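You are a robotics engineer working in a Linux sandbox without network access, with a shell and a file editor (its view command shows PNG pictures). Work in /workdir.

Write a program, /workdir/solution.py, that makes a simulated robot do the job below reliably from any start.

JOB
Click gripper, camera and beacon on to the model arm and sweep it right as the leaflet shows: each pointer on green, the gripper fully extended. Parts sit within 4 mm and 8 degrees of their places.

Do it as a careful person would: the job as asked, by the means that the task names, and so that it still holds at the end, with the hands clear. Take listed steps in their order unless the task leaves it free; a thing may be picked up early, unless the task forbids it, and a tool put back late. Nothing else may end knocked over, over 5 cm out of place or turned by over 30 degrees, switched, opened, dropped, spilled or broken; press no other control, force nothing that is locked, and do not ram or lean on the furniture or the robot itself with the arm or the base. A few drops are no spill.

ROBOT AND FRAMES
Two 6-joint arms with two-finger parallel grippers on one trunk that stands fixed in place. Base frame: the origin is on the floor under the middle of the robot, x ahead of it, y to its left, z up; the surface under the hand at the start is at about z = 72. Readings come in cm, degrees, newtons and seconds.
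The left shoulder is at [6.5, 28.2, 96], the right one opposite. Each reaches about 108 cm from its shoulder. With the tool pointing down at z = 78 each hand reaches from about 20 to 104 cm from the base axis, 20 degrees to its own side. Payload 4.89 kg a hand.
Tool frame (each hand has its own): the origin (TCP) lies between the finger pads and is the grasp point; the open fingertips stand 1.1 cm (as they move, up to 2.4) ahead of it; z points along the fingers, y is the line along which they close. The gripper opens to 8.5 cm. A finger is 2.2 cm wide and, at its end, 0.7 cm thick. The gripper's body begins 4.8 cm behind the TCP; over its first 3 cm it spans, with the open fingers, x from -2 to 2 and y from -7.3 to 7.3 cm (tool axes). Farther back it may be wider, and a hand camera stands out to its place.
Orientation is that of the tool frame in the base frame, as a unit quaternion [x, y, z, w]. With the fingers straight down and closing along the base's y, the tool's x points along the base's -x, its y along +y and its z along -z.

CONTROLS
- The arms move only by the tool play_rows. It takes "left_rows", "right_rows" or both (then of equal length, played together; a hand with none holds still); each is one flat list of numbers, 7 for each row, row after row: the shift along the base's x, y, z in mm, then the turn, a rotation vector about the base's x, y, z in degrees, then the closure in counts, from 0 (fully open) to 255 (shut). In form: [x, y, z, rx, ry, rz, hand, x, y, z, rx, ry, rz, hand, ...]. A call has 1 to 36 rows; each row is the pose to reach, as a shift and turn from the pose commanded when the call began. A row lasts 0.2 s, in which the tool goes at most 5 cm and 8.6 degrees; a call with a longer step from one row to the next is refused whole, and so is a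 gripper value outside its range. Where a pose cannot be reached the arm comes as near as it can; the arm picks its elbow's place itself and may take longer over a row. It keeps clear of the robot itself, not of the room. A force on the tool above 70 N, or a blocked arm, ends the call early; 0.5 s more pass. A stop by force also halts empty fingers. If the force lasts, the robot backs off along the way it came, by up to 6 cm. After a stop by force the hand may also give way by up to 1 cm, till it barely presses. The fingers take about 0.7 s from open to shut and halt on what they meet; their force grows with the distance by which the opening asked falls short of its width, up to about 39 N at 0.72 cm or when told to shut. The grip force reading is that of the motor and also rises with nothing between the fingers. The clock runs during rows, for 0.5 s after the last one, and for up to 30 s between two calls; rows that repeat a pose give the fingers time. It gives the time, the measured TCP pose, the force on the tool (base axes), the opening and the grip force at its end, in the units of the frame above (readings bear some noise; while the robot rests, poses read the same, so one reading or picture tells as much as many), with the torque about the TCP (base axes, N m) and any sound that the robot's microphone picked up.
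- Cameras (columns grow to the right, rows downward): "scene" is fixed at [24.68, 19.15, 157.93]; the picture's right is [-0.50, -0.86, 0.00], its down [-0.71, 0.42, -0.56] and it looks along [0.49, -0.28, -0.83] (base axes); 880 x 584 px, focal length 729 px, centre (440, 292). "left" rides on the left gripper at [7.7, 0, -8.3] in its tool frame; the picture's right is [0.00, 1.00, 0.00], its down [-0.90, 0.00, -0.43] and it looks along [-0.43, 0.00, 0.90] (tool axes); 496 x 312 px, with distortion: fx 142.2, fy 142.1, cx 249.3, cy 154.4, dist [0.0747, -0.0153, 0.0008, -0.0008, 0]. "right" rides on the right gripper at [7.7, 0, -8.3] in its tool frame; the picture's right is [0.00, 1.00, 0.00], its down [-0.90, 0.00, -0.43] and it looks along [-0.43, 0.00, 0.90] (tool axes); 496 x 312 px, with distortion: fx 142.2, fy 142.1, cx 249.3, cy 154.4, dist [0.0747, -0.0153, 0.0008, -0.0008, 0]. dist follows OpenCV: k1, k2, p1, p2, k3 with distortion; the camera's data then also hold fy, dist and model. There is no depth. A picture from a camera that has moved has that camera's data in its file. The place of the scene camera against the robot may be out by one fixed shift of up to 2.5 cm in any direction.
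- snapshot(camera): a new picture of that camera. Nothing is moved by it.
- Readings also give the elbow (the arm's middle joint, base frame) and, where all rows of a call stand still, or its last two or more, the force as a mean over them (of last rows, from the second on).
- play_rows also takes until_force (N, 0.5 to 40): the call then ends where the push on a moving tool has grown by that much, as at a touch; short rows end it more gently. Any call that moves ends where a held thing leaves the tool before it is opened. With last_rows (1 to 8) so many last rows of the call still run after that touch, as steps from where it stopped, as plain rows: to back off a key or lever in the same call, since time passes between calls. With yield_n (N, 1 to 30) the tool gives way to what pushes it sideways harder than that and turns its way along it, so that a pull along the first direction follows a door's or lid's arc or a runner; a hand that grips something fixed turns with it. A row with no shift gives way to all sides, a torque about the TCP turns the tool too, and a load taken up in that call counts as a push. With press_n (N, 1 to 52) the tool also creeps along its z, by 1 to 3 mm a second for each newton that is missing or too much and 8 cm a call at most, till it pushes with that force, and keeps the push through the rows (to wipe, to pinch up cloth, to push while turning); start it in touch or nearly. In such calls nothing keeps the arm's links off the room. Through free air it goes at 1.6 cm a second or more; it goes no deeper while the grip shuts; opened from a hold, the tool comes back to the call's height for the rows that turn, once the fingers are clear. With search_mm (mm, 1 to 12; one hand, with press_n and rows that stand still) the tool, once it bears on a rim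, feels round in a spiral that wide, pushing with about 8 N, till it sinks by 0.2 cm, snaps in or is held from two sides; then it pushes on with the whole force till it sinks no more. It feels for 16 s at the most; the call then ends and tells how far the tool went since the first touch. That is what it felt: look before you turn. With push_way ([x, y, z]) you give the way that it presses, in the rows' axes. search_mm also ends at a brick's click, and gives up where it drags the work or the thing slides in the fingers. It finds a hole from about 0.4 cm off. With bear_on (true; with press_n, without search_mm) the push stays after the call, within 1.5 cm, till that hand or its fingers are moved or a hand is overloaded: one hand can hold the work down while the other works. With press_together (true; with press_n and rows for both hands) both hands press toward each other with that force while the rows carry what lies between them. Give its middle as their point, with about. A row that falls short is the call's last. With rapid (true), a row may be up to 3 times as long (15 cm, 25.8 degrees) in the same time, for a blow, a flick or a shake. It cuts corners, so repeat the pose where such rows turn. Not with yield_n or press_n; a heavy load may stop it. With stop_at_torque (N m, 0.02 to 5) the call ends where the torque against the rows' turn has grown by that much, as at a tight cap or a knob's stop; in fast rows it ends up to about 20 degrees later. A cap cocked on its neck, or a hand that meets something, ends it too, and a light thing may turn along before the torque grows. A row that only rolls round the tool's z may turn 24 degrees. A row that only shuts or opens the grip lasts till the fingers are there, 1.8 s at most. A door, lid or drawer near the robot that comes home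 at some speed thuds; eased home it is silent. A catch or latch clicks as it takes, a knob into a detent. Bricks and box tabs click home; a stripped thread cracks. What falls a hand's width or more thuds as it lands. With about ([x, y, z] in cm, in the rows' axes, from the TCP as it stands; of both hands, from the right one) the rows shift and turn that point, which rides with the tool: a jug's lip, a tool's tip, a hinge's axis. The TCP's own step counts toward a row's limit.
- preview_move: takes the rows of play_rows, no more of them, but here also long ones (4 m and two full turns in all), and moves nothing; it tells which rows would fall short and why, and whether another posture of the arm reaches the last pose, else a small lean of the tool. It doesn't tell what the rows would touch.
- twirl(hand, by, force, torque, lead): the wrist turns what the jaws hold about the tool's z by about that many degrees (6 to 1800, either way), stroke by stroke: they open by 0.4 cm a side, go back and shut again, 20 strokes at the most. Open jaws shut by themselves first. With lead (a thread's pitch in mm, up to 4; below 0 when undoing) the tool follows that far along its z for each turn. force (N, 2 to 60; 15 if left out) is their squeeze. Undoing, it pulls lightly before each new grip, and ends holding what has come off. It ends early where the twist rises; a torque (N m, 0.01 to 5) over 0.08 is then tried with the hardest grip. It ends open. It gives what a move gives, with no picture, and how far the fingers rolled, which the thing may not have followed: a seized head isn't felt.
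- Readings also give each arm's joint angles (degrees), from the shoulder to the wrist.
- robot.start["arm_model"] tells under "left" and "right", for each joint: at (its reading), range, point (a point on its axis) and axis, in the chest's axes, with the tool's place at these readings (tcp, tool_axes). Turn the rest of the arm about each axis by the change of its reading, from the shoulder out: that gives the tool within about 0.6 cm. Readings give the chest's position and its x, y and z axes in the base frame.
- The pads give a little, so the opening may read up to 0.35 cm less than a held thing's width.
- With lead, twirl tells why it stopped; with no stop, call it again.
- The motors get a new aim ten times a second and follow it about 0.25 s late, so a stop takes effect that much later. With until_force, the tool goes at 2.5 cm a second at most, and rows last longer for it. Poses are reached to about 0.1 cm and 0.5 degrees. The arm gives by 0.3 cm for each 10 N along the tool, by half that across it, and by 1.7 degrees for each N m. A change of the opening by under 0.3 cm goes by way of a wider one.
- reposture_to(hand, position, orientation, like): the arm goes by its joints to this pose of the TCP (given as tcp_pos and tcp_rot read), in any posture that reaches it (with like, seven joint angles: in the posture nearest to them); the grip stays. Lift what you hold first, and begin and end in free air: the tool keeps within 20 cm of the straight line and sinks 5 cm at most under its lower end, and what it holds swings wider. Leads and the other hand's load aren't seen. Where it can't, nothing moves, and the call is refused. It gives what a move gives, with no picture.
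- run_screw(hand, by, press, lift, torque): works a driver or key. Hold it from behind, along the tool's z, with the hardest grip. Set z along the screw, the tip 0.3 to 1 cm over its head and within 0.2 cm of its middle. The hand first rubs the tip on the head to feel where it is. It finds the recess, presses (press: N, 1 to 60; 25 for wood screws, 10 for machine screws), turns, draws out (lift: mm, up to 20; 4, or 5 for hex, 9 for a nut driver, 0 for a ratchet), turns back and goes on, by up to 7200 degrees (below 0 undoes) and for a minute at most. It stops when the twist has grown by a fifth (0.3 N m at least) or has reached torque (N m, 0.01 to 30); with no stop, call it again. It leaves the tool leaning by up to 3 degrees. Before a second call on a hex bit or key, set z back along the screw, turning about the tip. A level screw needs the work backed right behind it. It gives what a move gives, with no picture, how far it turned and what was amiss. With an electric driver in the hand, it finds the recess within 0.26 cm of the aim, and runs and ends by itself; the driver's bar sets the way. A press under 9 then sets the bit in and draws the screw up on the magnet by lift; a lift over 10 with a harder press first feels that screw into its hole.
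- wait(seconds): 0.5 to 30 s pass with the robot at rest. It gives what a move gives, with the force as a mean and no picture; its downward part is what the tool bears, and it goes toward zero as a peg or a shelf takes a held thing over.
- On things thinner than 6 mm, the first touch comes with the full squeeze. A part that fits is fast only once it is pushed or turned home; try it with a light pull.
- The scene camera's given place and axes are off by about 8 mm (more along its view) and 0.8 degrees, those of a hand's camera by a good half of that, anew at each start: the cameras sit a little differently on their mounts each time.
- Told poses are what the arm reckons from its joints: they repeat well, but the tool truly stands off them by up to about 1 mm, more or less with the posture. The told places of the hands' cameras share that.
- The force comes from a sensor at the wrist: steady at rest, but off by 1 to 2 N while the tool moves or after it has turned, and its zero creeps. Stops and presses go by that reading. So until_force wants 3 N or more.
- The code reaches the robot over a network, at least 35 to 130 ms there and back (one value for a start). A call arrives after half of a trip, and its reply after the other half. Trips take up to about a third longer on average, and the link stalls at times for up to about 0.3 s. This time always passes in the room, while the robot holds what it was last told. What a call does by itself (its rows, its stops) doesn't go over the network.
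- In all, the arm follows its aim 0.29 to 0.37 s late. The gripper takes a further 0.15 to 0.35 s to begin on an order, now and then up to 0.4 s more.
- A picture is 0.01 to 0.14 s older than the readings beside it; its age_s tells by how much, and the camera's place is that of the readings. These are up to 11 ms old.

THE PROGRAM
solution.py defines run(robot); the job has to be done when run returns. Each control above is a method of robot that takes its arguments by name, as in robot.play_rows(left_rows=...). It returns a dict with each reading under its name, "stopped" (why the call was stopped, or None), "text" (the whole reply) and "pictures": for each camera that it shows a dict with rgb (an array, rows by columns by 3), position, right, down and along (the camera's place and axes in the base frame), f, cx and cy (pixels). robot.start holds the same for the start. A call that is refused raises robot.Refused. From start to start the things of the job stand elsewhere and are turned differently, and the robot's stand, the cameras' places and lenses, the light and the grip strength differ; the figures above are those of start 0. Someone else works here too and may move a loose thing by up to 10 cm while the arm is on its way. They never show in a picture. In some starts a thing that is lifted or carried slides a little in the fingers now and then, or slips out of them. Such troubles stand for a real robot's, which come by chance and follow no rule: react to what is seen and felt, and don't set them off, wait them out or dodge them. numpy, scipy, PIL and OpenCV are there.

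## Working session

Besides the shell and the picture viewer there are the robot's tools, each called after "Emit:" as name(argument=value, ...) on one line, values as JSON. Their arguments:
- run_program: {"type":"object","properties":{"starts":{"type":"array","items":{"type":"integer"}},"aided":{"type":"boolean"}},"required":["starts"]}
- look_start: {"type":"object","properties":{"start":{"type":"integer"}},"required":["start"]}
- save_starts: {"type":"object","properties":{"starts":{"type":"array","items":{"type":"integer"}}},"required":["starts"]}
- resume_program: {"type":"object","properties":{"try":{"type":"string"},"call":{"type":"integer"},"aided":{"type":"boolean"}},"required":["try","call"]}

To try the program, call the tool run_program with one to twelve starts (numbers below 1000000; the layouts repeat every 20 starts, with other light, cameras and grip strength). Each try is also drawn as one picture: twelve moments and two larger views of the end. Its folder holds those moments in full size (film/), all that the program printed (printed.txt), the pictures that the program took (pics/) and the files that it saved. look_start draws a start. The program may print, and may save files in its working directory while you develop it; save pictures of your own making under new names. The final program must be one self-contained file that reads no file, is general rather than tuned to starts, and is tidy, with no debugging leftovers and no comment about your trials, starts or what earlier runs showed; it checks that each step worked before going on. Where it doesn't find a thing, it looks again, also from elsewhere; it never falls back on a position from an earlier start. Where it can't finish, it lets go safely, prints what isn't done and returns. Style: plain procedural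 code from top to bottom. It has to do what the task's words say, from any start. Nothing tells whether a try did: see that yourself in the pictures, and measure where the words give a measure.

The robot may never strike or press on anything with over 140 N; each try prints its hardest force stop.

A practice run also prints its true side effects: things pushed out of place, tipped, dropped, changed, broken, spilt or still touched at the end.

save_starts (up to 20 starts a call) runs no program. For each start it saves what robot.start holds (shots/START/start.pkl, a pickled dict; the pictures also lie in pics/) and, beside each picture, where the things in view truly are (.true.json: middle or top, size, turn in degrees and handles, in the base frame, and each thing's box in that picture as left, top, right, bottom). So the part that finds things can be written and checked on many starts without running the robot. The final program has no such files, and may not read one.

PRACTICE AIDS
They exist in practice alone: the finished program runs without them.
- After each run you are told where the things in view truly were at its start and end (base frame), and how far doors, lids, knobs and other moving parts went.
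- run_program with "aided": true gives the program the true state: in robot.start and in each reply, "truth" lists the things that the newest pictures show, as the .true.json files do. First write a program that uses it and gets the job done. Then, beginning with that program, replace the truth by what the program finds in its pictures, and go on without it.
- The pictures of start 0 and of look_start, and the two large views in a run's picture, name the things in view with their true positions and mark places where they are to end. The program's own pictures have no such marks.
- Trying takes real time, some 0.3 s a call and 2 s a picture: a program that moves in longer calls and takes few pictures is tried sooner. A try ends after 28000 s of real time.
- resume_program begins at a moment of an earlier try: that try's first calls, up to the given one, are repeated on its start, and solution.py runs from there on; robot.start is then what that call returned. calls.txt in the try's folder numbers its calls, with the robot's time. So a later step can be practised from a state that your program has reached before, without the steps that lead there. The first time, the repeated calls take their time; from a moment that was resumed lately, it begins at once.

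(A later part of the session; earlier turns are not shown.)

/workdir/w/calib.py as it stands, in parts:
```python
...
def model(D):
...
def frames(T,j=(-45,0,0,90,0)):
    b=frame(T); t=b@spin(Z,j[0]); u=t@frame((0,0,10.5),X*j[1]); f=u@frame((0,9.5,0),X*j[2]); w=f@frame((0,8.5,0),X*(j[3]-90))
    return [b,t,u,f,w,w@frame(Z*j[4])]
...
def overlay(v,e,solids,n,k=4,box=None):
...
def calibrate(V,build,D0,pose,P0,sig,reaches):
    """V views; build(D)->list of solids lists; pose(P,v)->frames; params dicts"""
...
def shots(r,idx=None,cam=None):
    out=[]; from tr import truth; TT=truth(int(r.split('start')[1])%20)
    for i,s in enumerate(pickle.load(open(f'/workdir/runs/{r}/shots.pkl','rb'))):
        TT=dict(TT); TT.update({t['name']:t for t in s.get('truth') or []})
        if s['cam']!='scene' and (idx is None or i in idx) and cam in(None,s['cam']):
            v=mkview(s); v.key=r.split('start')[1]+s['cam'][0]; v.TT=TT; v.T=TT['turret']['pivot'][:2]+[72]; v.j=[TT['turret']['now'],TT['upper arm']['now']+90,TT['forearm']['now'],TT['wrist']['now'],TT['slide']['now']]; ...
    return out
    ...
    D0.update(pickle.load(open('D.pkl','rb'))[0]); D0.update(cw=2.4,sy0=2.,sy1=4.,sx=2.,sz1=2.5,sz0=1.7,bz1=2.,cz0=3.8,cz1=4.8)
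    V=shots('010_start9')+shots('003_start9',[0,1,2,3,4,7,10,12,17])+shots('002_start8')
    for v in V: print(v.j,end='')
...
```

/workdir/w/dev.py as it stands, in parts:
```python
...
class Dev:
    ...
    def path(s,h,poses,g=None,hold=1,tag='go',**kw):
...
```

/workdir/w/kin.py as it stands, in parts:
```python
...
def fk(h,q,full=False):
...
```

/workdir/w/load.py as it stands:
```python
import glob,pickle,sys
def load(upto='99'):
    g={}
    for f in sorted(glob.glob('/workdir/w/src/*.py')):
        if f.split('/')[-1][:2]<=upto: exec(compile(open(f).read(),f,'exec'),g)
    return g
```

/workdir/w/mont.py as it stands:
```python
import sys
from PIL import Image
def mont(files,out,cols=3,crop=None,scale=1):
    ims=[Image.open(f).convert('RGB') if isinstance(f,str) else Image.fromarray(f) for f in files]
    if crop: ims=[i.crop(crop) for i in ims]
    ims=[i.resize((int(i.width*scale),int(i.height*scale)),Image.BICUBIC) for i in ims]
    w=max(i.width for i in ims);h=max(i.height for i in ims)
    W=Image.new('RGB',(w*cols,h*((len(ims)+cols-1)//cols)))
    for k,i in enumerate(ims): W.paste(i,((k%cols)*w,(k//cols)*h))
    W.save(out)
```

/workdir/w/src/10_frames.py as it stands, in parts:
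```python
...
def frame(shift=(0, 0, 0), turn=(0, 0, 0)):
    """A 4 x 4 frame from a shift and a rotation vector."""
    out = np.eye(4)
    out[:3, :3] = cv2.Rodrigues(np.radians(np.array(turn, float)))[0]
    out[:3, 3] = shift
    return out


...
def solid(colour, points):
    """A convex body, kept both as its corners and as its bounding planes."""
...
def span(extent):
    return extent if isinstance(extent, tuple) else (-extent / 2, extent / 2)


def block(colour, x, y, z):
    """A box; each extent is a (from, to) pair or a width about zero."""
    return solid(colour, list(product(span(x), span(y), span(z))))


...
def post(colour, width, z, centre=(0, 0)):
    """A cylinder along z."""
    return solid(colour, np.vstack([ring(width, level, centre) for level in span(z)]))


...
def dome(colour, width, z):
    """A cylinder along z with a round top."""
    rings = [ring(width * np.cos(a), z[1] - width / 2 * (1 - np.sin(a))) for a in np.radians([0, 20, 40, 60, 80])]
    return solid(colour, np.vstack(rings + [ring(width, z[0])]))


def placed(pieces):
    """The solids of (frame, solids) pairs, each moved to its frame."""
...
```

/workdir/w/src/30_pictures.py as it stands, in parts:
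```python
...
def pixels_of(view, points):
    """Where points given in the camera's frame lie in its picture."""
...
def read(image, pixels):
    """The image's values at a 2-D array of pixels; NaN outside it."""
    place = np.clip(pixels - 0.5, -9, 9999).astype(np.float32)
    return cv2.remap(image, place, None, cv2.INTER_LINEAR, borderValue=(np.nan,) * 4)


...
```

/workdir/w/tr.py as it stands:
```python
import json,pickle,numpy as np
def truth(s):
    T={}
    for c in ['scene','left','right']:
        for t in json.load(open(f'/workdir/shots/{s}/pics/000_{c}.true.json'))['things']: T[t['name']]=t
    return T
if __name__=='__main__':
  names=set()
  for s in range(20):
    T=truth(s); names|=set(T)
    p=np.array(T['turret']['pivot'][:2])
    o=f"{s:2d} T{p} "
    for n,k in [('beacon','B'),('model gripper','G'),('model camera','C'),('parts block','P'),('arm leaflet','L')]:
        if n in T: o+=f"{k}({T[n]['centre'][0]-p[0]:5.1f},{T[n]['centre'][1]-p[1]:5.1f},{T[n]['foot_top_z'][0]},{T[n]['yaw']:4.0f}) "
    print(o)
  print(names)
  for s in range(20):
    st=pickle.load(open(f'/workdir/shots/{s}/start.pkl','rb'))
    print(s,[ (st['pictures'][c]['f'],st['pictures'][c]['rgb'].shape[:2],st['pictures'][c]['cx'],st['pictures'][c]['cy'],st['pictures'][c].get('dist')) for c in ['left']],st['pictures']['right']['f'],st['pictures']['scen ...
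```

View /workdir/w/a.png

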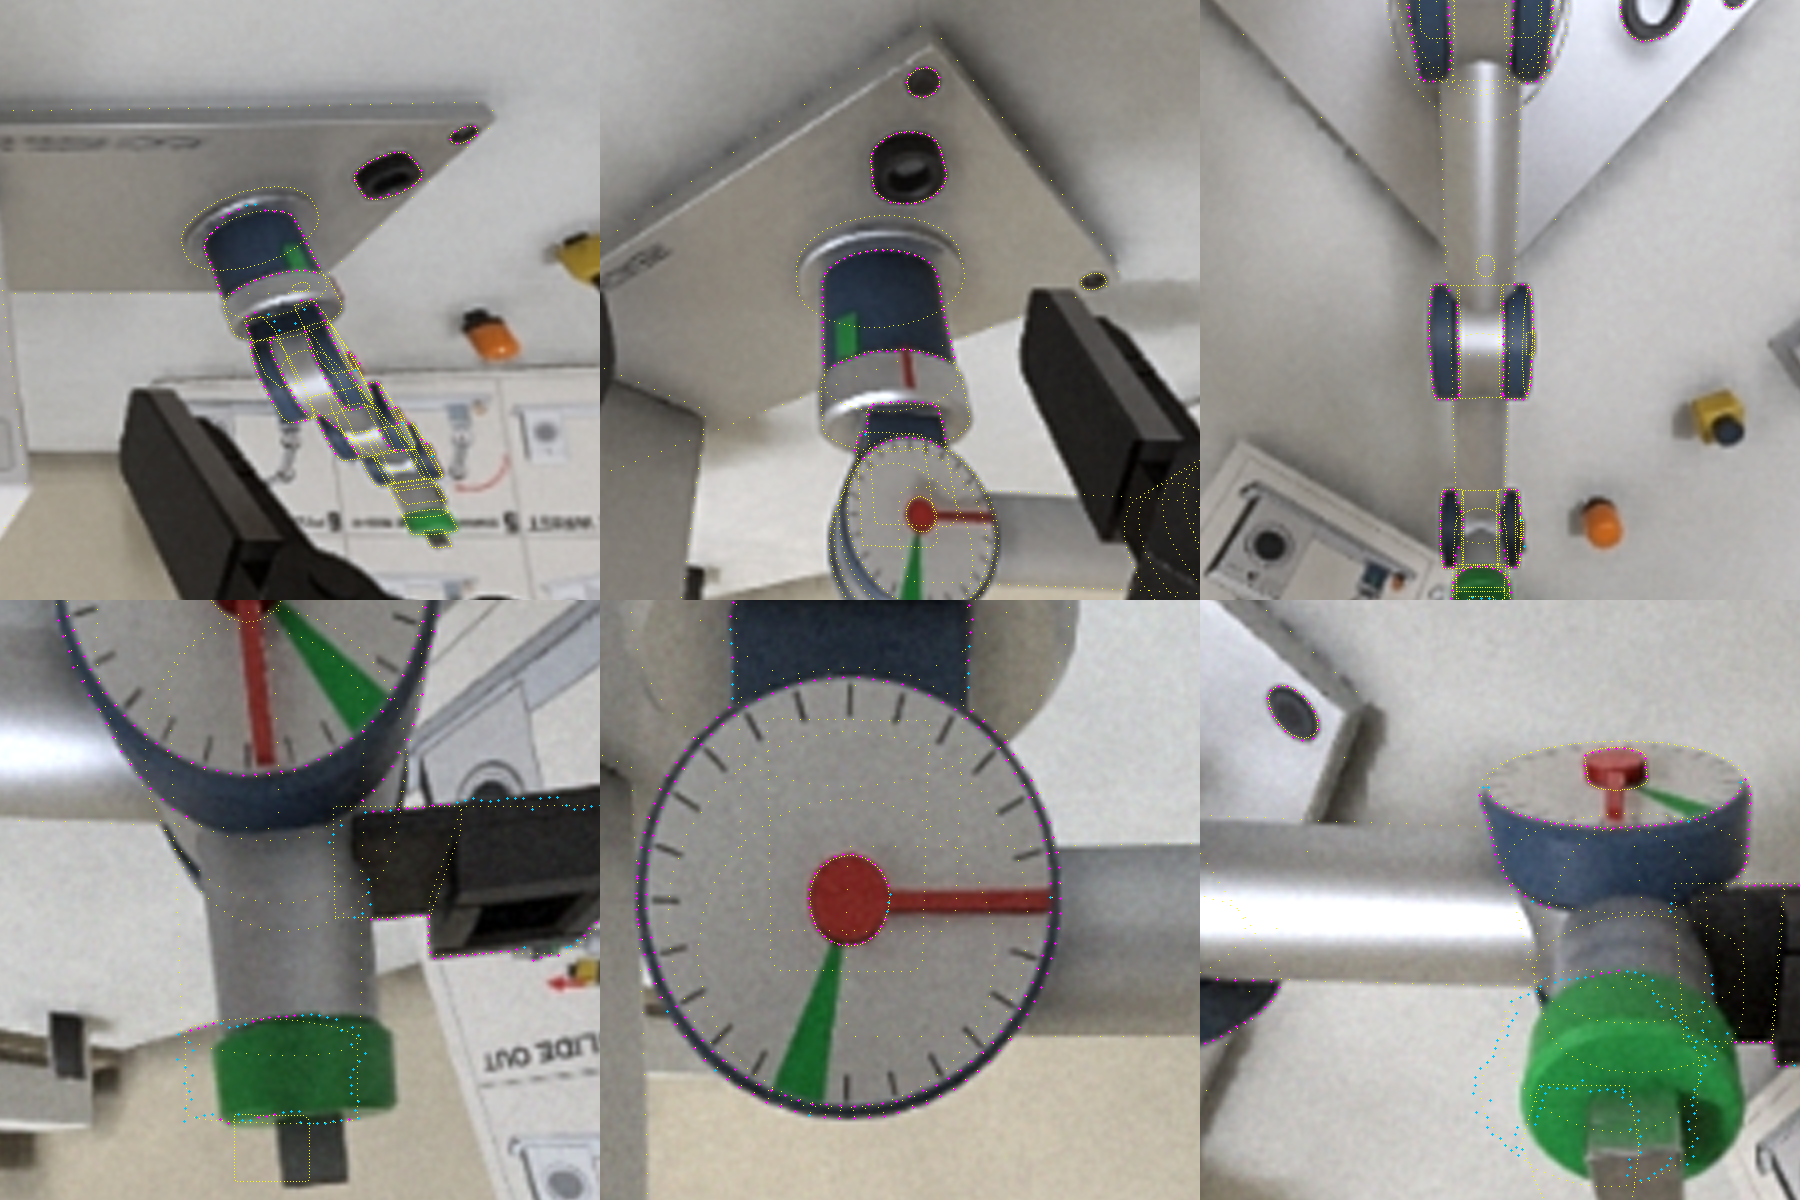

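```bash
cd /workdir/w; sed -i "s/+shots('002_start8')//" calib.py; time python3 calib.py
cat > calib2.py <<'E'
from calib import *
Dm,Pm=pickle.load(open('D.pkl','rb')); MM=model(Dm)
def parts(D):
    g=SimpleNamespace(**D)
    gr=[block('black',g.gb,g.gb,(0,g.gz0)),block('black',g.gx,g.gy,(g.gz0,g.gz1))]
    for s in(1,-1):
        gr+=[block('white',g.fx,tuple(sorted((s*g.fy0,s*g.fy1))),(g.gz1,g.fz)),block('black',g.px,tuple(sorted((s*g.py,s*g.fy0))),(g.pz0,g.pz1))]
    ca=[block('black',g.cp,g.cp,(0,g.cz0)),block('yellow',g.cx,g.cy,(g.cz0,g.cz1)),post('black',g.lw,(g.cz1,g.lz))]
    be=[post('black',g.bp,(0,g.bz0)),post('black',g.bw,(g.bz0,g.bz1)),dome('orange',g.dw,(g.bz1,g.dz))]
    return [gr,ca,be]
D0=dict(gb=2.2,gz0=1.,gx=2.2,gy=3.,gz1=2.2,fx=1.,fy0=1.,fy1=1.4,fz=4.4,px=.9,py=.9,pz0=3.4,pz1=4.3,cp=1.,cz0=.6,cx=2.2,cy=2.,cz1=2.8,lw=1.4,lz=3.8,bp=1.3,bz0=.9,bw=2.3,bz1=1.5,dw=2.1,dz=3.8)
V=shots('010_start9')+shots('003_start9',[0,5,10,15])
N=['model gripper','model camera','beacon']
P0={k:v for k,v in Pm.items()}
for v in V:
    v.others=list(zip(frames(v.T,v.j),MM)); v.ids=[str(n)+str(v.TT[n]['centre'])+str(v.TT[n]['yaw']) for n in N]
    for i in v.ids: P0.update({i+c:0. for c in'UVW'})
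def pose(P,v): return [frame(np.array(v.TT[n]['centre'][:2]+[72])+[P[i+'U'],P[i+'V'],P[v.key+'Z']],Z*(v.TT[n]['yaw']+P[i+'W'])) for n,i in zip(N,v.ids)]
sig=lambda n: (.1 if n[-1] in'UV' else .5 if n[-1]=='W' else .003) if n in P0 else .2
(D,P),S=calibrate(V,parts,D0,pose,P0,sig,[4,3,2,2,1.5])
print(' '.join(f'{k}={v:.2f}({S[k]:.2f})' for k,v in D.items()),[round(v,2) for k,v in P.items() if k[-1] in'UVW'])
ims=[]
for i,c in [(8,(335,130)),(9,(370,45)),(9,(460,135)),(18,(250,70)),(20,(250,185)),(21,(240,120))]:
    im=overlay(V[i],*V[i].last,k=6); x,y=min(max(c[0]-50,0),396),max(c[1]-50,0); ims.append(im[y*6:(y+100)*6,x*6:(x+100)*6])
mont(ims,'b.png',cols=3)
E
python3 calib2.py
```

```text
[-45.0, 0.0, -0.0, 90.0, -0.0][-45.0, 0.0, -0.0, 90.0, -0.0][-45.0, 0.0, -0.0, 90.0, -0.0][-45.0, 0.0, -0.0, 90.0, -0.0][-45.0, 0.0, -0.0, 90.0, -0.0][-45.0, 0.0, -0.0, 90.0, -0.0][-45.0, 0.0, -0.0, 90.0, -0.0][-45.0, 0.0, -0.0, 90.0, -0.0][-45.0, 0.0, -0.0, 90.0, -0.0][-45.0, 0.0, -0.0, 90.0, -0.0][-45.0, 0.0, -0.0, 90.0, -0.0][-45.0, 0.0, -0.0, 90.0, -0.0][-45.0, 0.0, -0.0, 90.0, -0.0][-45.0, 0.0, -0.0, 90.0, -0.0][-45.0, 0.0, -0.0, 90.0, -0.0][-45.0, 0.0, -0.0, 90.0, -0.0][-45.0, 0.0, -0.0, 90.0, -0.0][-45.0, 0.0, -0.0, 90.0, -0.0][-45.0, 0.0, -0.0, 90.0, -0.0][-45.0, 0.0, -0.0, 84.1, -0.0][-45.0, 0.0, -0.0, 84.1, -0.0][-45.0, 0.0, -0.0, 84.1, -0.0][-45.0, 0.0, -0.0, 84.1, -0.0][-45.0, 0.0, -0.0, 84.1, -0.0][-45.0, 0.0, -0.0, 84.1, -0.0][-45.0, 0.0, -0.0, 84.1, -0.0][-45.0, 0.0, -0.0, 84.1, -0.0]5 6287 0.217 0.96
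4 6308 0.188 0.96
3 6323 0.182 0.95
2 6328 0.175 0.94
2 6325 0.176 0.94
1.5 6331 0.167 0.92
col=4.69(0.02) colz0=1.79(0.02) colz1=5.99(0.03) cap=4.98(0.06) capz=7.35(0.04) fl=6.80(0.30) w0=4.27(0.01) i0=0.77(0.01) o0=1.69(0.01) f0=4.06(0.01) w1=3.88(0.01) i1=0.77(0.01) o1=1.69(0.00) f1=3.67(0.01) w2=3.51(0.01) i2=0.80(0.01) o2=1.69(0.01) f2=3.31(0.01) hub=0.77(0.01) hubh=0.24(0.01) t0=2.30(0.03) t1=2.13(0.03) bar=2.09(0.02) cw=2.34(0.01) cz0=3.77(0.01) cz1=4.73(0.01) sx=2.09(0.02) sy0=1.95(0.02) sy1=4.04(0.01) sz0=1.71(0.01) sz1=2.59(0.01) bz1=1.98(0.02) kx=-4.80(0.01) ky=4.49(0.01) kw=2.33(0.02) kz=2.21(0.02) scw=0.90(0.02) s1x=-7.11(0.02) s1y=6.59(0.02) s2x=6.12(0.02) s3y=-28.64(0.04) scz=1.38(0.02) pz=1.20(0.02) dy=-21.55(0.03) dz=9.43(0.02) dw=5.75(0.04) dx=-5.21(0.02) mx=5.01(0.07) my0=-28.00(0.30) my1=-15.84(0.17) mz=17.83(0.12) 9lx=-0.15(0.01) 9ly=-0.04(0.01) 9lz=0.05(0.00) 9la=-0.24(0.03) 9lb=0.10(0.01) 9lc=-0.31(0.02) 9rx=-0.26(0.02) 9ry=-0.05(0.03) 9rz=-0.06(0.03) 9ra=-0.40(0.05) 9rb=0.21(0.03) 9rc=0.26(0.02) 9lX=-0.03(0.01) 9lY=-0.06(0.01) 9lZ=0.02(0.01) 9rX=-0.02(0.01) 9rY=0.01(0.01) 9rZ=0.03(0.03)
4 2536 0.254 0.92
3 2494 0.235 0.94
2 2509 0.227 0.93
2 2509 0.222 0.92
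1.5 2518 0.216 0.9
gb=2.15(0.01) gz0=1.06(0.04) gx=2.07(0.01) gy=2.83(0.02) gz1=2.16(0.01) fx=0.98(0.01) fy0=0.93(0.01) fy1=1.30(0.01) fz=4.40(0.02) px=0.79(0.02) py=0.78(0.01) pz0=3.32(0.01) pz1=4.28(0.01) cp=1.02(0.06) cz0=0.72(0.03) cx=2.10(0.02) cy=1.84(0.01) cz1=2.78(0.01) lw=1.44(0.01) lz=3.79(0.03) bp=1.15(0.08) bz0=1.04(0.06) bw=2.34(0.06) bz1=1.62(0.04) dw=2.14(0.04) dz=3.89(0.04) [np.float64(-0.06), np.float64(0.03), np.float64(0.06), np.float64(-0.08), np.float64(-0.02), np.float64(0.08), np.float64(-0.06), np.float64(-0.02), np.float64(-0.0), np.float64(0.0), np.float64(-0.13), np.float64(-0.02)]
real	0m16.923s
user	0m17.322s
sys	0m0.420s
```

View /workdir/w/b.png

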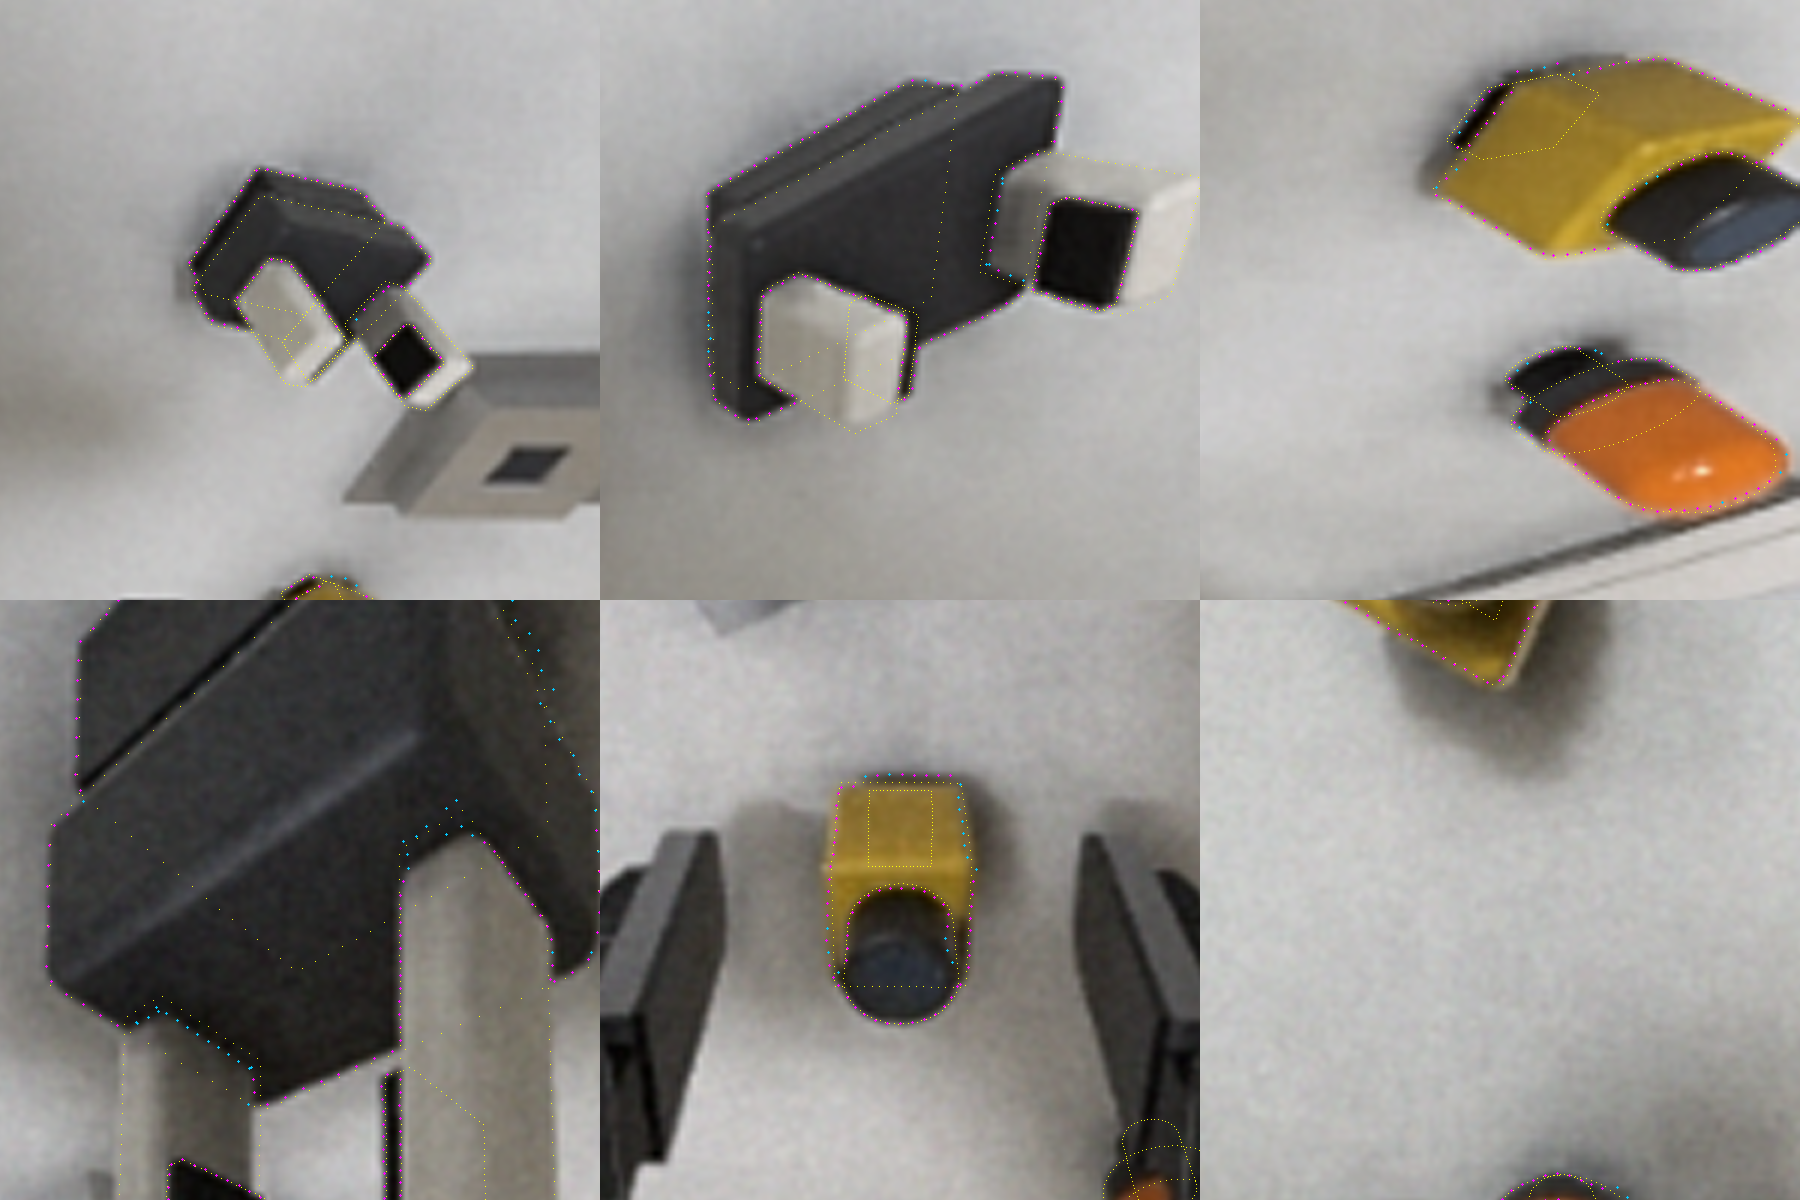

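```bash
cd /workdir/w; python3 - <<'E'
s=open('src/10_frames.py').read()
s=s.replace('''def block(colour, x, y, z):
    """A box; each extent is a (from, to) pair or a width about zero."""
    return solid(colour, list(product(span(x), span(y), span(z))))
''','''def block(colour, x, y, z, bevel=0.0):
    """A box; each extent is a (from, to) pair or a width about zero."""
    corners = np.array(list(product(span(x), span(y), span(z))), float)
    inward = bevel * np.sign(corners.mean(0) - corners)
    return solid(colour, np.unique(np.vstack([corners + inward * (1 - axis) for axis in np.eye(3)]), axis=0))
''')
open('src/10_frames.py','w').write(s)
s=open('calib2.py').read()
s=s.replace("(g.gz0,g.gz1))]","(g.gz0,g.gz1),.14)]").replace("(g.gz1,g.fz))","(g.gz1-.1,g.fz),.07)").replace("(g.cz0,g.cz1))","(g.cz0,g.cz1),.14)")
open('calib2.py','w').write(s)
E
python3 calib2.py | tail -2
cat > calib3.py <<'E'
from calib import *
Dm,Pm=pickle.load(open('D.pkl','rb'))
V=shots('004_start9',[5,7,9,11])+shots('003_start9',[10,16])
ims=[]
def tipz(w): return 1.1+.93*(np.sqrt(5.715**2-(w/2-.5)**2)-4.31)
for v in V:
    C=inv(v.camera@frame([Pm[v.key+c] for c in'xyz'],[Pm[v.key+c] for c in'abc']))@v.tool; w=v.opening; t=tipz(w); print(w,t,inv(C).round(3)[:3,3])
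    so=[]
    for s in(1,-1):
        so.append(block('black',2.2,tuple(sorted((s*w/2,s*(w/2+.7)))),(t-3.75,t)))
        so.append(solid('black',[(x,s*y,z) for x in(-1.95,1.95) for y,z in[(w/2+.25,t-4.2),(w/2+1.3,t-4.2),(1.9,-8),(.7,-8)]]))
        so.append(solid('black',[(x,s*y,z) for x in(-1.35,1.35) for y,z in[(w/2+.7,t-3.9),(w/2+3.1,t-4.3),(w/2+3.1,t-5.6),(w/2+.7,t-5.6)]]))
    so.append(block('black',6,7.5,(-12,-6.3)))
    so=placed([(C,so)]); k=4
    im=np.clip(255*(v.image/1.3).clip(0,1)**.5,0,255).astype(np.uint8); im=cv2.resize(im,None,fx=k,fy=k,interpolation=cv2.INTER_CUBIC)
    for s in so:
        for a in s.points:
            for b in s.points:
                P=np.linspace(a,b,40); 
                if (np.abs(P[20]@s.planes[:,:3].T+s.planes[:,3])<1e-3).sum()>=2:
                    for q in pixels_of(v,P[P[:,2]>.5]): cv2.circle(im,tuple(int(c*k) for c in np.clip(q,-99,999)),0,(255,255,0),-1)
    ims.append(im[150*k:,80*k:330*k])
mont(ims,'b.png',cols=2)
E
python3 calib3.py
```

```text
1.5 2459 0.201 0.92
gb=2.15(0.01) gz0=1.01(0.03) gx=2.14(0.01) gy=2.95(0.02) gz1=2.23(0.01) fx=1.01(0.01) fy0=0.90(0.01) fy1=1.33(0.01) fz=4.41(0.02) px=0.82(0.02) py=0.79(0.01) pz0=3.31(0.01) pz1=4.30(0.01) cp=0.99(0.07) cz0=0.64(0.03) cx=2.16(0.01) cy=1.93(0.02) cz1=2.81(0.02) lw=1.46(0.01) lz=3.77(0.03) bp=1.16(0.08) bz0=1.04(0.06) bw=2.34(0.06) bz1=1.62(0.04) dw=2.13(0.03) dz=3.89(0.04) [np.float64(-0.06), np.float64(0.02), np.float64(-0.03), np.float64(-0.07), np.float64(-0.02), np.float64(0.04), np.float64(-0.06), np.float64(-0.02), np.float64(-0.0), np.float64(0.01), np.float64(-0.12), np.float64(0.07)]
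5.25 2.025575701717667 [ 7.704 -0.187 -8.25 ]
2.83 2.338087099709667 [ 7.704 -0.187 -8.25 ]
0.0 2.3862697183529473 [ 7.704 -0.187 -8.25 ]
8.48 1.1105080648993435 [ 7.694 -0.189 -8.25 ]
5.21 2.0329852558823207 [ 7.683 -0.117 -8.237]
2.25 2.374771260166761 [ 7.697 -0.152 -8.246]
```

View /workdir/w/b.png

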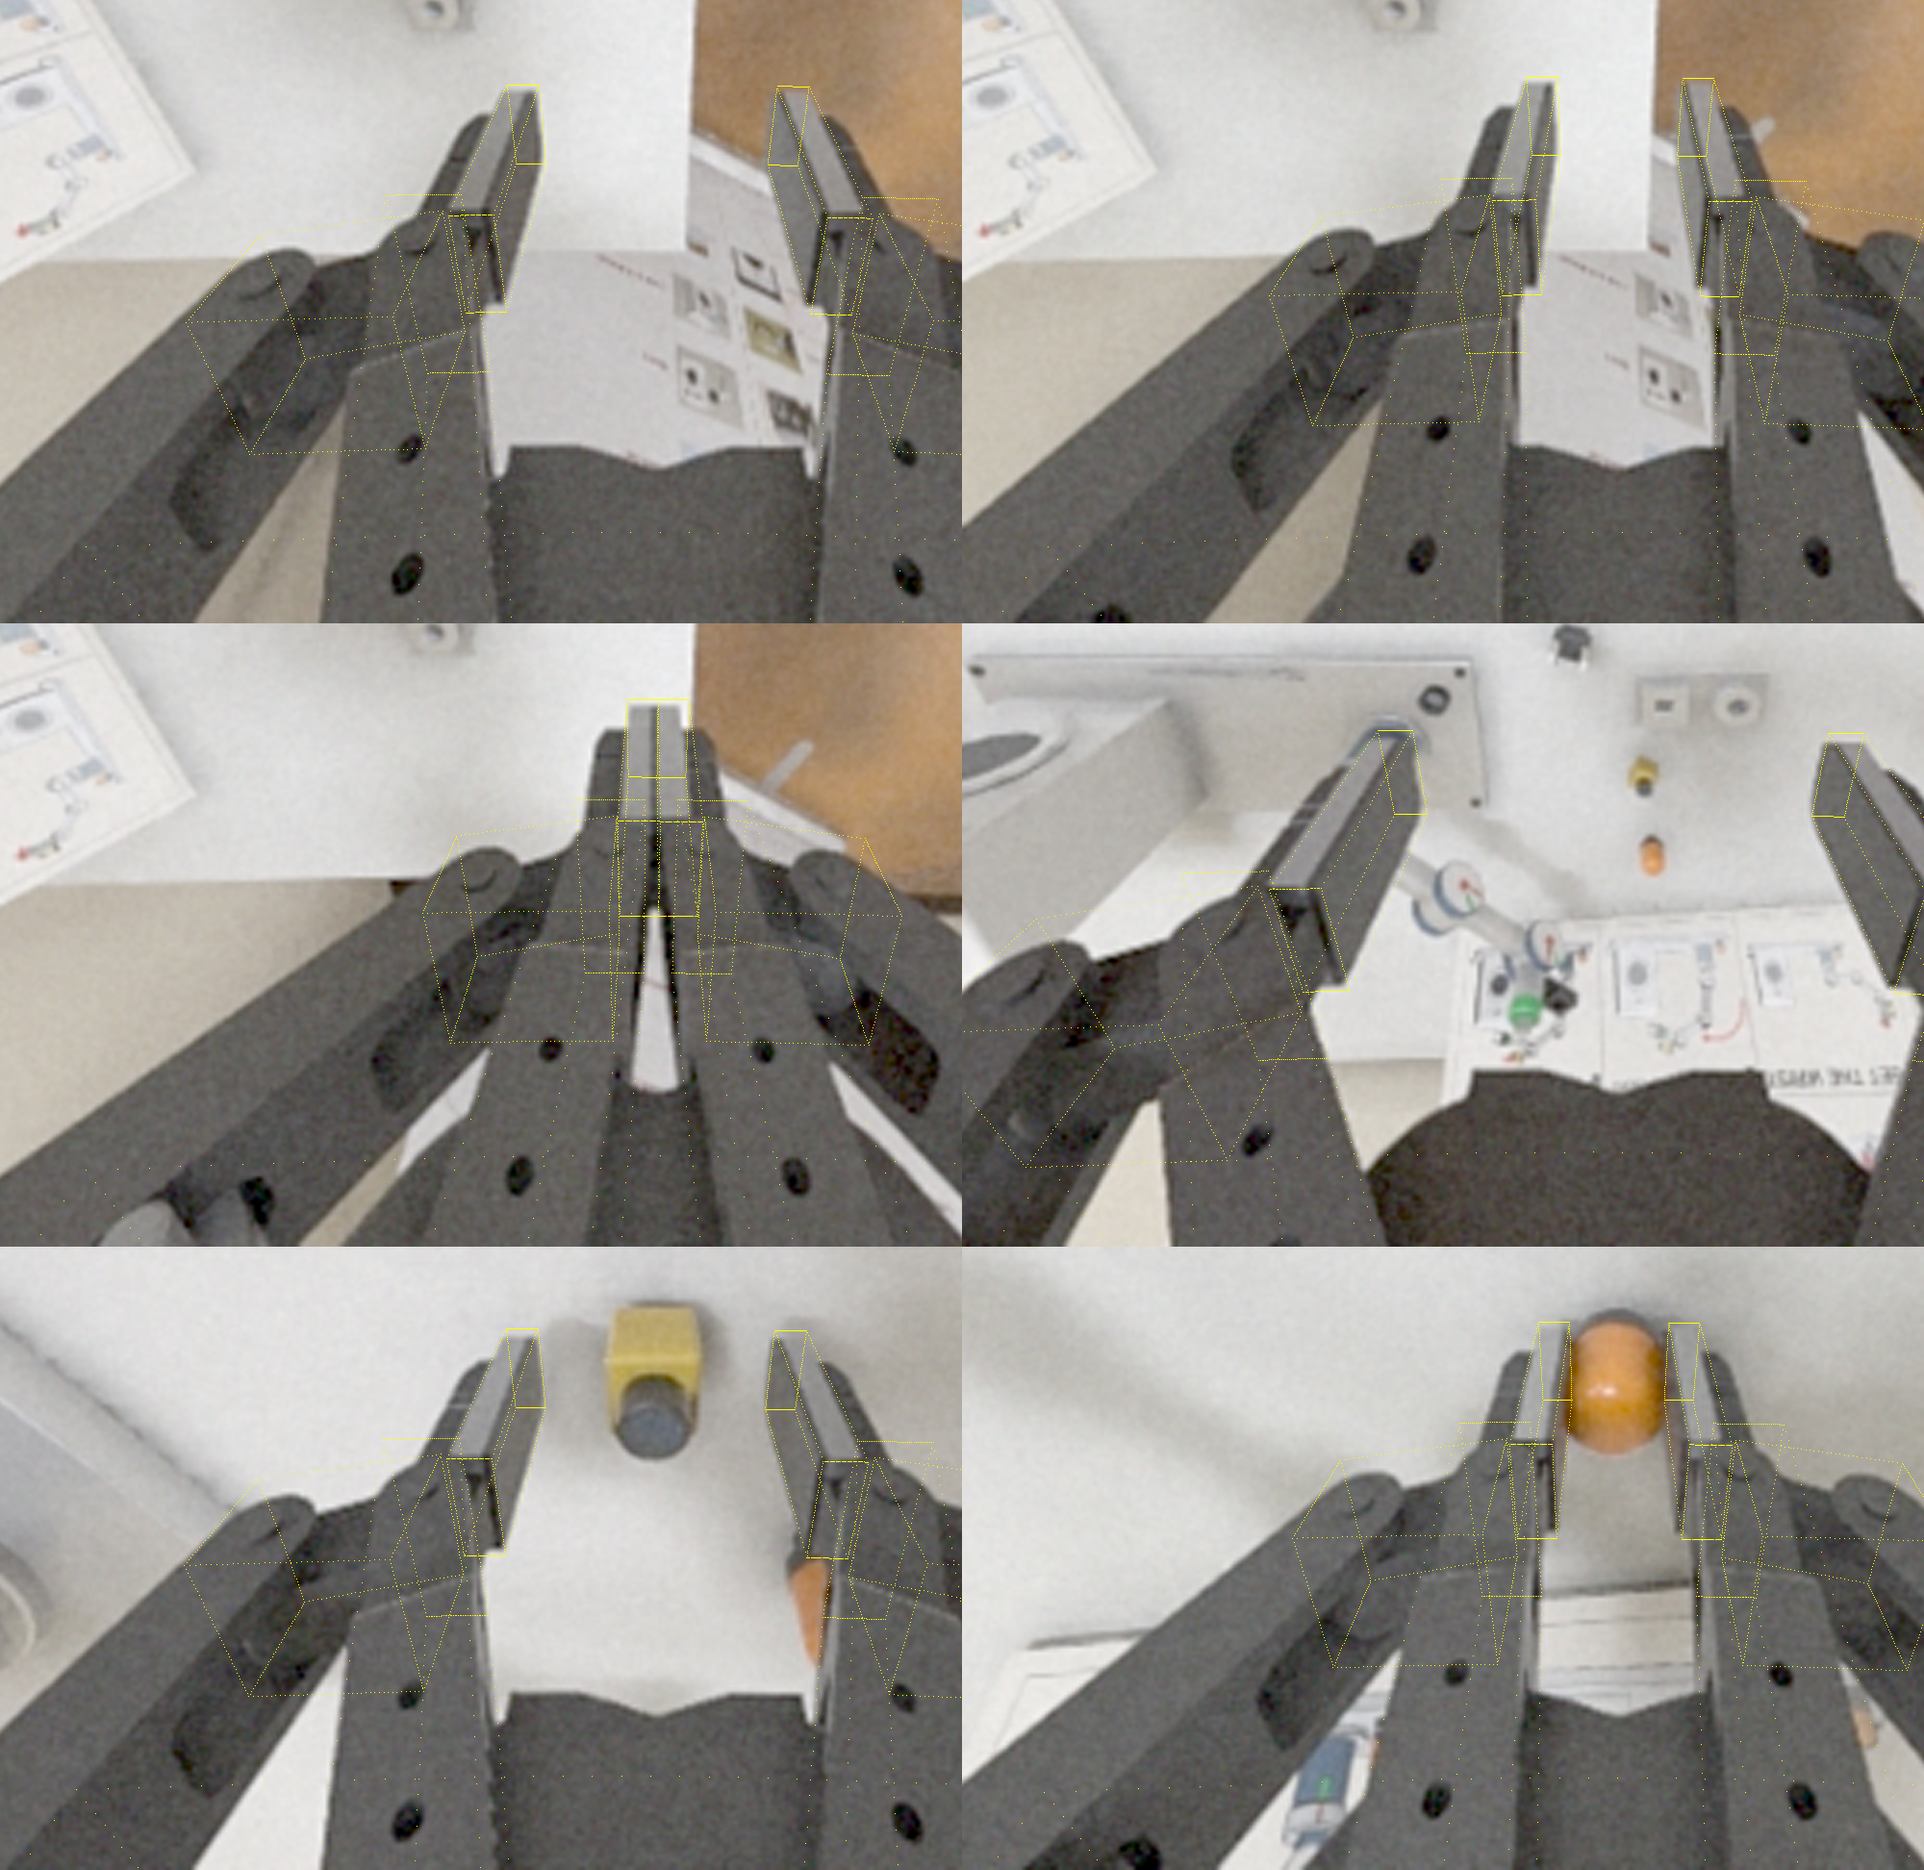

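```bash
cd /workdir/w; cat > t.py <<'E'
from calib import *
np.set_printoptions(precision=3,suppress=True,linewidth=200)
V=shots('010_start9')
P=np.array([72.5,-13.7,0])
sys.path.insert(0,'.'); from dev import Y as YY
L=[((-10,-20,104),0,0),((5,-20,102),0,0),((8,-20,102),45,10),((0,-30,100),90,0),((-10,-36,96),60,20),((-16,-20,92),0,30),((-16,-5,90),0,30),((-10,4,92),0,10),((-9,6,82),0,20),((-9,4,82),-40,20),((-8,3,82),40,20),((-12,0,84),0,45),((-10,4,96),0,10),((0,0,96),0,0),((5,5,96),45,0),((8,8,96),45,10),((-5,5,96),-45,10),((-5,5,104),0,0)]
for v,(p,h,t) in zip(V,L):
    c=np.eye(4); c[:3,:3]=YY(h,t).as_matrix(); c[:3,3]=P+p
    f=lambda M:np.r_[M[:3,3],Rotation.from_matrix(M[:3,:3]).as_rotvec(degrees=True)]
    print(f(inv(v.tool)@v.camera),f(inv(c)@v.camera),f(inv(c)@v.tool))
E
python3 t.py
```

```text
[  7.77    0.03   -8.37  -19.935 -20.057  88.351] [  7.73    0.06   -8.34  -19.935 -20.057  88.351] [-0.04  0.03  0.03  0.    0.    0.  ]
[  7.75    0.01   -8.35  -19.908 -20.047  88.348] [  7.76    0.02   -8.35  -19.908 -20.047  88.348] [0.01 0.01 0.   0.   0.   0.  ]
[  7.695   0.056  -8.353 -19.886 -19.971  88.355] [  7.731   0.021  -8.319 -20.035 -20.118  88.34 ] [ 0.009 -0.035  0.009 -0.003 -0.188  0.008]
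[  7.635   0.094  -8.342 -19.89  -19.981  88.393] [  7.72    0.07   -8.32  -20.25  -20.021  88.574] [ 0.05  -0.01  -0.01  -0.243 -0.243  0.162]
[  7.636   0.052  -8.357 -19.805 -19.847  88.326] [  7.576   0.099  -8.387 -19.552 -20.034  88.438] [-0.052 -0.011 -0.024  0.248  0.048  0.163]
[  7.706   0.039  -8.341 -19.983 -20.021  88.354] [  7.801  -0.01   -8.349 -20.23  -20.184  88.218] [ 0.056 -0.03  -0.044 -0.03  -0.269 -0.111]
[  7.737   0.051  -8.348 -19.859 -20.111  88.342] [  7.812   0.     -8.309 -20.227 -20.15   88.158] [ 0.036  0.     0.002 -0.17  -0.269 -0.192]
[  7.738   0.025  -8.352 -19.974 -19.999  88.362] [  7.793   0.1    -8.269 -20.141 -20.339  88.285] [ 0.007  0.06   0.039  0.114 -0.327 -0.01 ]
[  7.758   0.053  -8.354 -19.922 -20.026  88.37 ] [  7.757   0.09   -8.336 -19.779 -20.217  88.276] [-0.006  0.01   0.013  0.226 -0.036 -0.04 ]
[  7.708  -0.025  -8.387 -19.987 -20.033  88.252] [  7.762   0.015  -8.369 -19.983 -19.999  88.302] [ 0.057  0.04   0.022 -0.029  0.027  0.041]
[  7.708   0.079  -8.347 -19.966 -20.047  88.422] [  7.699   0.111  -8.346 -19.87  -20.195  88.313] [-0.016  0.015 -0.005  0.173 -0.04  -0.066]
[  7.667   0.08   -8.369 -19.927 -19.925  88.369] [  7.679   0.06   -8.386 -20.031 -20.03   88.352] [-0.007 -0.02  -0.035  0.    -0.134  0.   ]
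[  7.714   0.013  -8.323 -19.925 -20.092  88.256] [  7.696   0.07   -8.353 -19.89  -20.113  88.368] [-0.015  0.04  -0.028  0.01   0.016  0.114]
[  7.713   0.067  -8.315 -19.899 -20.104  88.38 ] [  7.75    0.03   -8.27  -20.078 -20.107  88.391] [ 0.02  -0.02   0.03  -0.115 -0.115  0.   ]
[  7.709   0.079  -8.306 -19.955 -20.013  88.355] [  7.658   0.078  -8.35  -19.731 -19.844  88.46 ] [-0.014 -0.014 -0.01   0.018  0.256  0.078]
[  7.711   0.089  -8.331 -19.914 -19.959  88.27 ] [  7.698   0.12   -8.343 -19.865 -20.074  88.398] [-0.017 -0.    -0.017  0.072 -0.034  0.152]
[  7.766  -0.006  -8.348 -20.047 -20.082  88.323] [  7.752  -0.021  -8.282 -20.241 -20.117  88.328] [-0.035  0.     0.047 -0.103 -0.145  0.001]
[  7.747   0.046  -8.305 -19.94  -19.994  88.355] [  7.67    0.1    -8.31  -19.642 -20.13   88.543] [-0.06  -0.01   0.01   0.229  0.115  0.229]
```

```bash
cd /workdir/w; python3 - <<'E'
import pickle,numpy as np,json
from tr import truth
print(truth(17)['beacon'],truth(4)['beacon'])
import kin
from scipy.spatial.transform import Rotation as Rot
kin.AM=pickle.load(open('/workdir/shots/9/start.pkl','rb'))['arm_model']
for s in pickle.load(open('../runs/010_start9/shots.pkl','rb')):
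    st=s['state']; q=np.array(st['right_joint angles'])[kin.IDX]; P,A=kin.fk('right',q); print(np.round(P-st['right_tcp_pos'],2),end=' ')
from mont import mont
mont([f'/workdir/shots/{s}/pics/000_scene.png' for s in (2,5,7,11,12,13,14,17,19)],'a.png',cols=3,scale=.7)
E
```

```text
{'name': 'beacon', 'centre': [70.7, 15.9, 73.1], 'size': [2.3, 2.3, 3.8], 'yaw': -42.0, 'tilt': 94, 'foot_top_z': [71.6, 74.6], 'box': [465, 128, 484, 144]} {'name': 'beacon', 'centre': [70.3, 19.6, 74.1], 'size': [2.3, 2.3, 3.8], 'yaw': -115.0, 'tilt': 0, 'foot_top_z': [72.2, 76.0], 'box': [373, 170, 387, 179]}
[-0.02 -0.02  0.03] [ 0.02 -0.    0.01] [ 0.01 -0.01  0.04] [ 0.04 -0.    0.01] [0.02 0.01 0.04] [ 0.02 -0.04  0.01] [-0.06 -0.01 -0.02] [ 0.03 -0.05  0.05] [-0.05  0.04  0.01] [-0.06 -0.01 -0.07] [ 0.05 -0.02  0.05] [0.01 0.02 0.02] [ 0.06 -0.04  0.02] [-0.01 -0.03 -0.13] [ 0.01 -0.02 -0.04] [ 0.01 -0.03  0.03] [-0.03  0.04  0.02] [ 0.    0.01 -0.03] 
```

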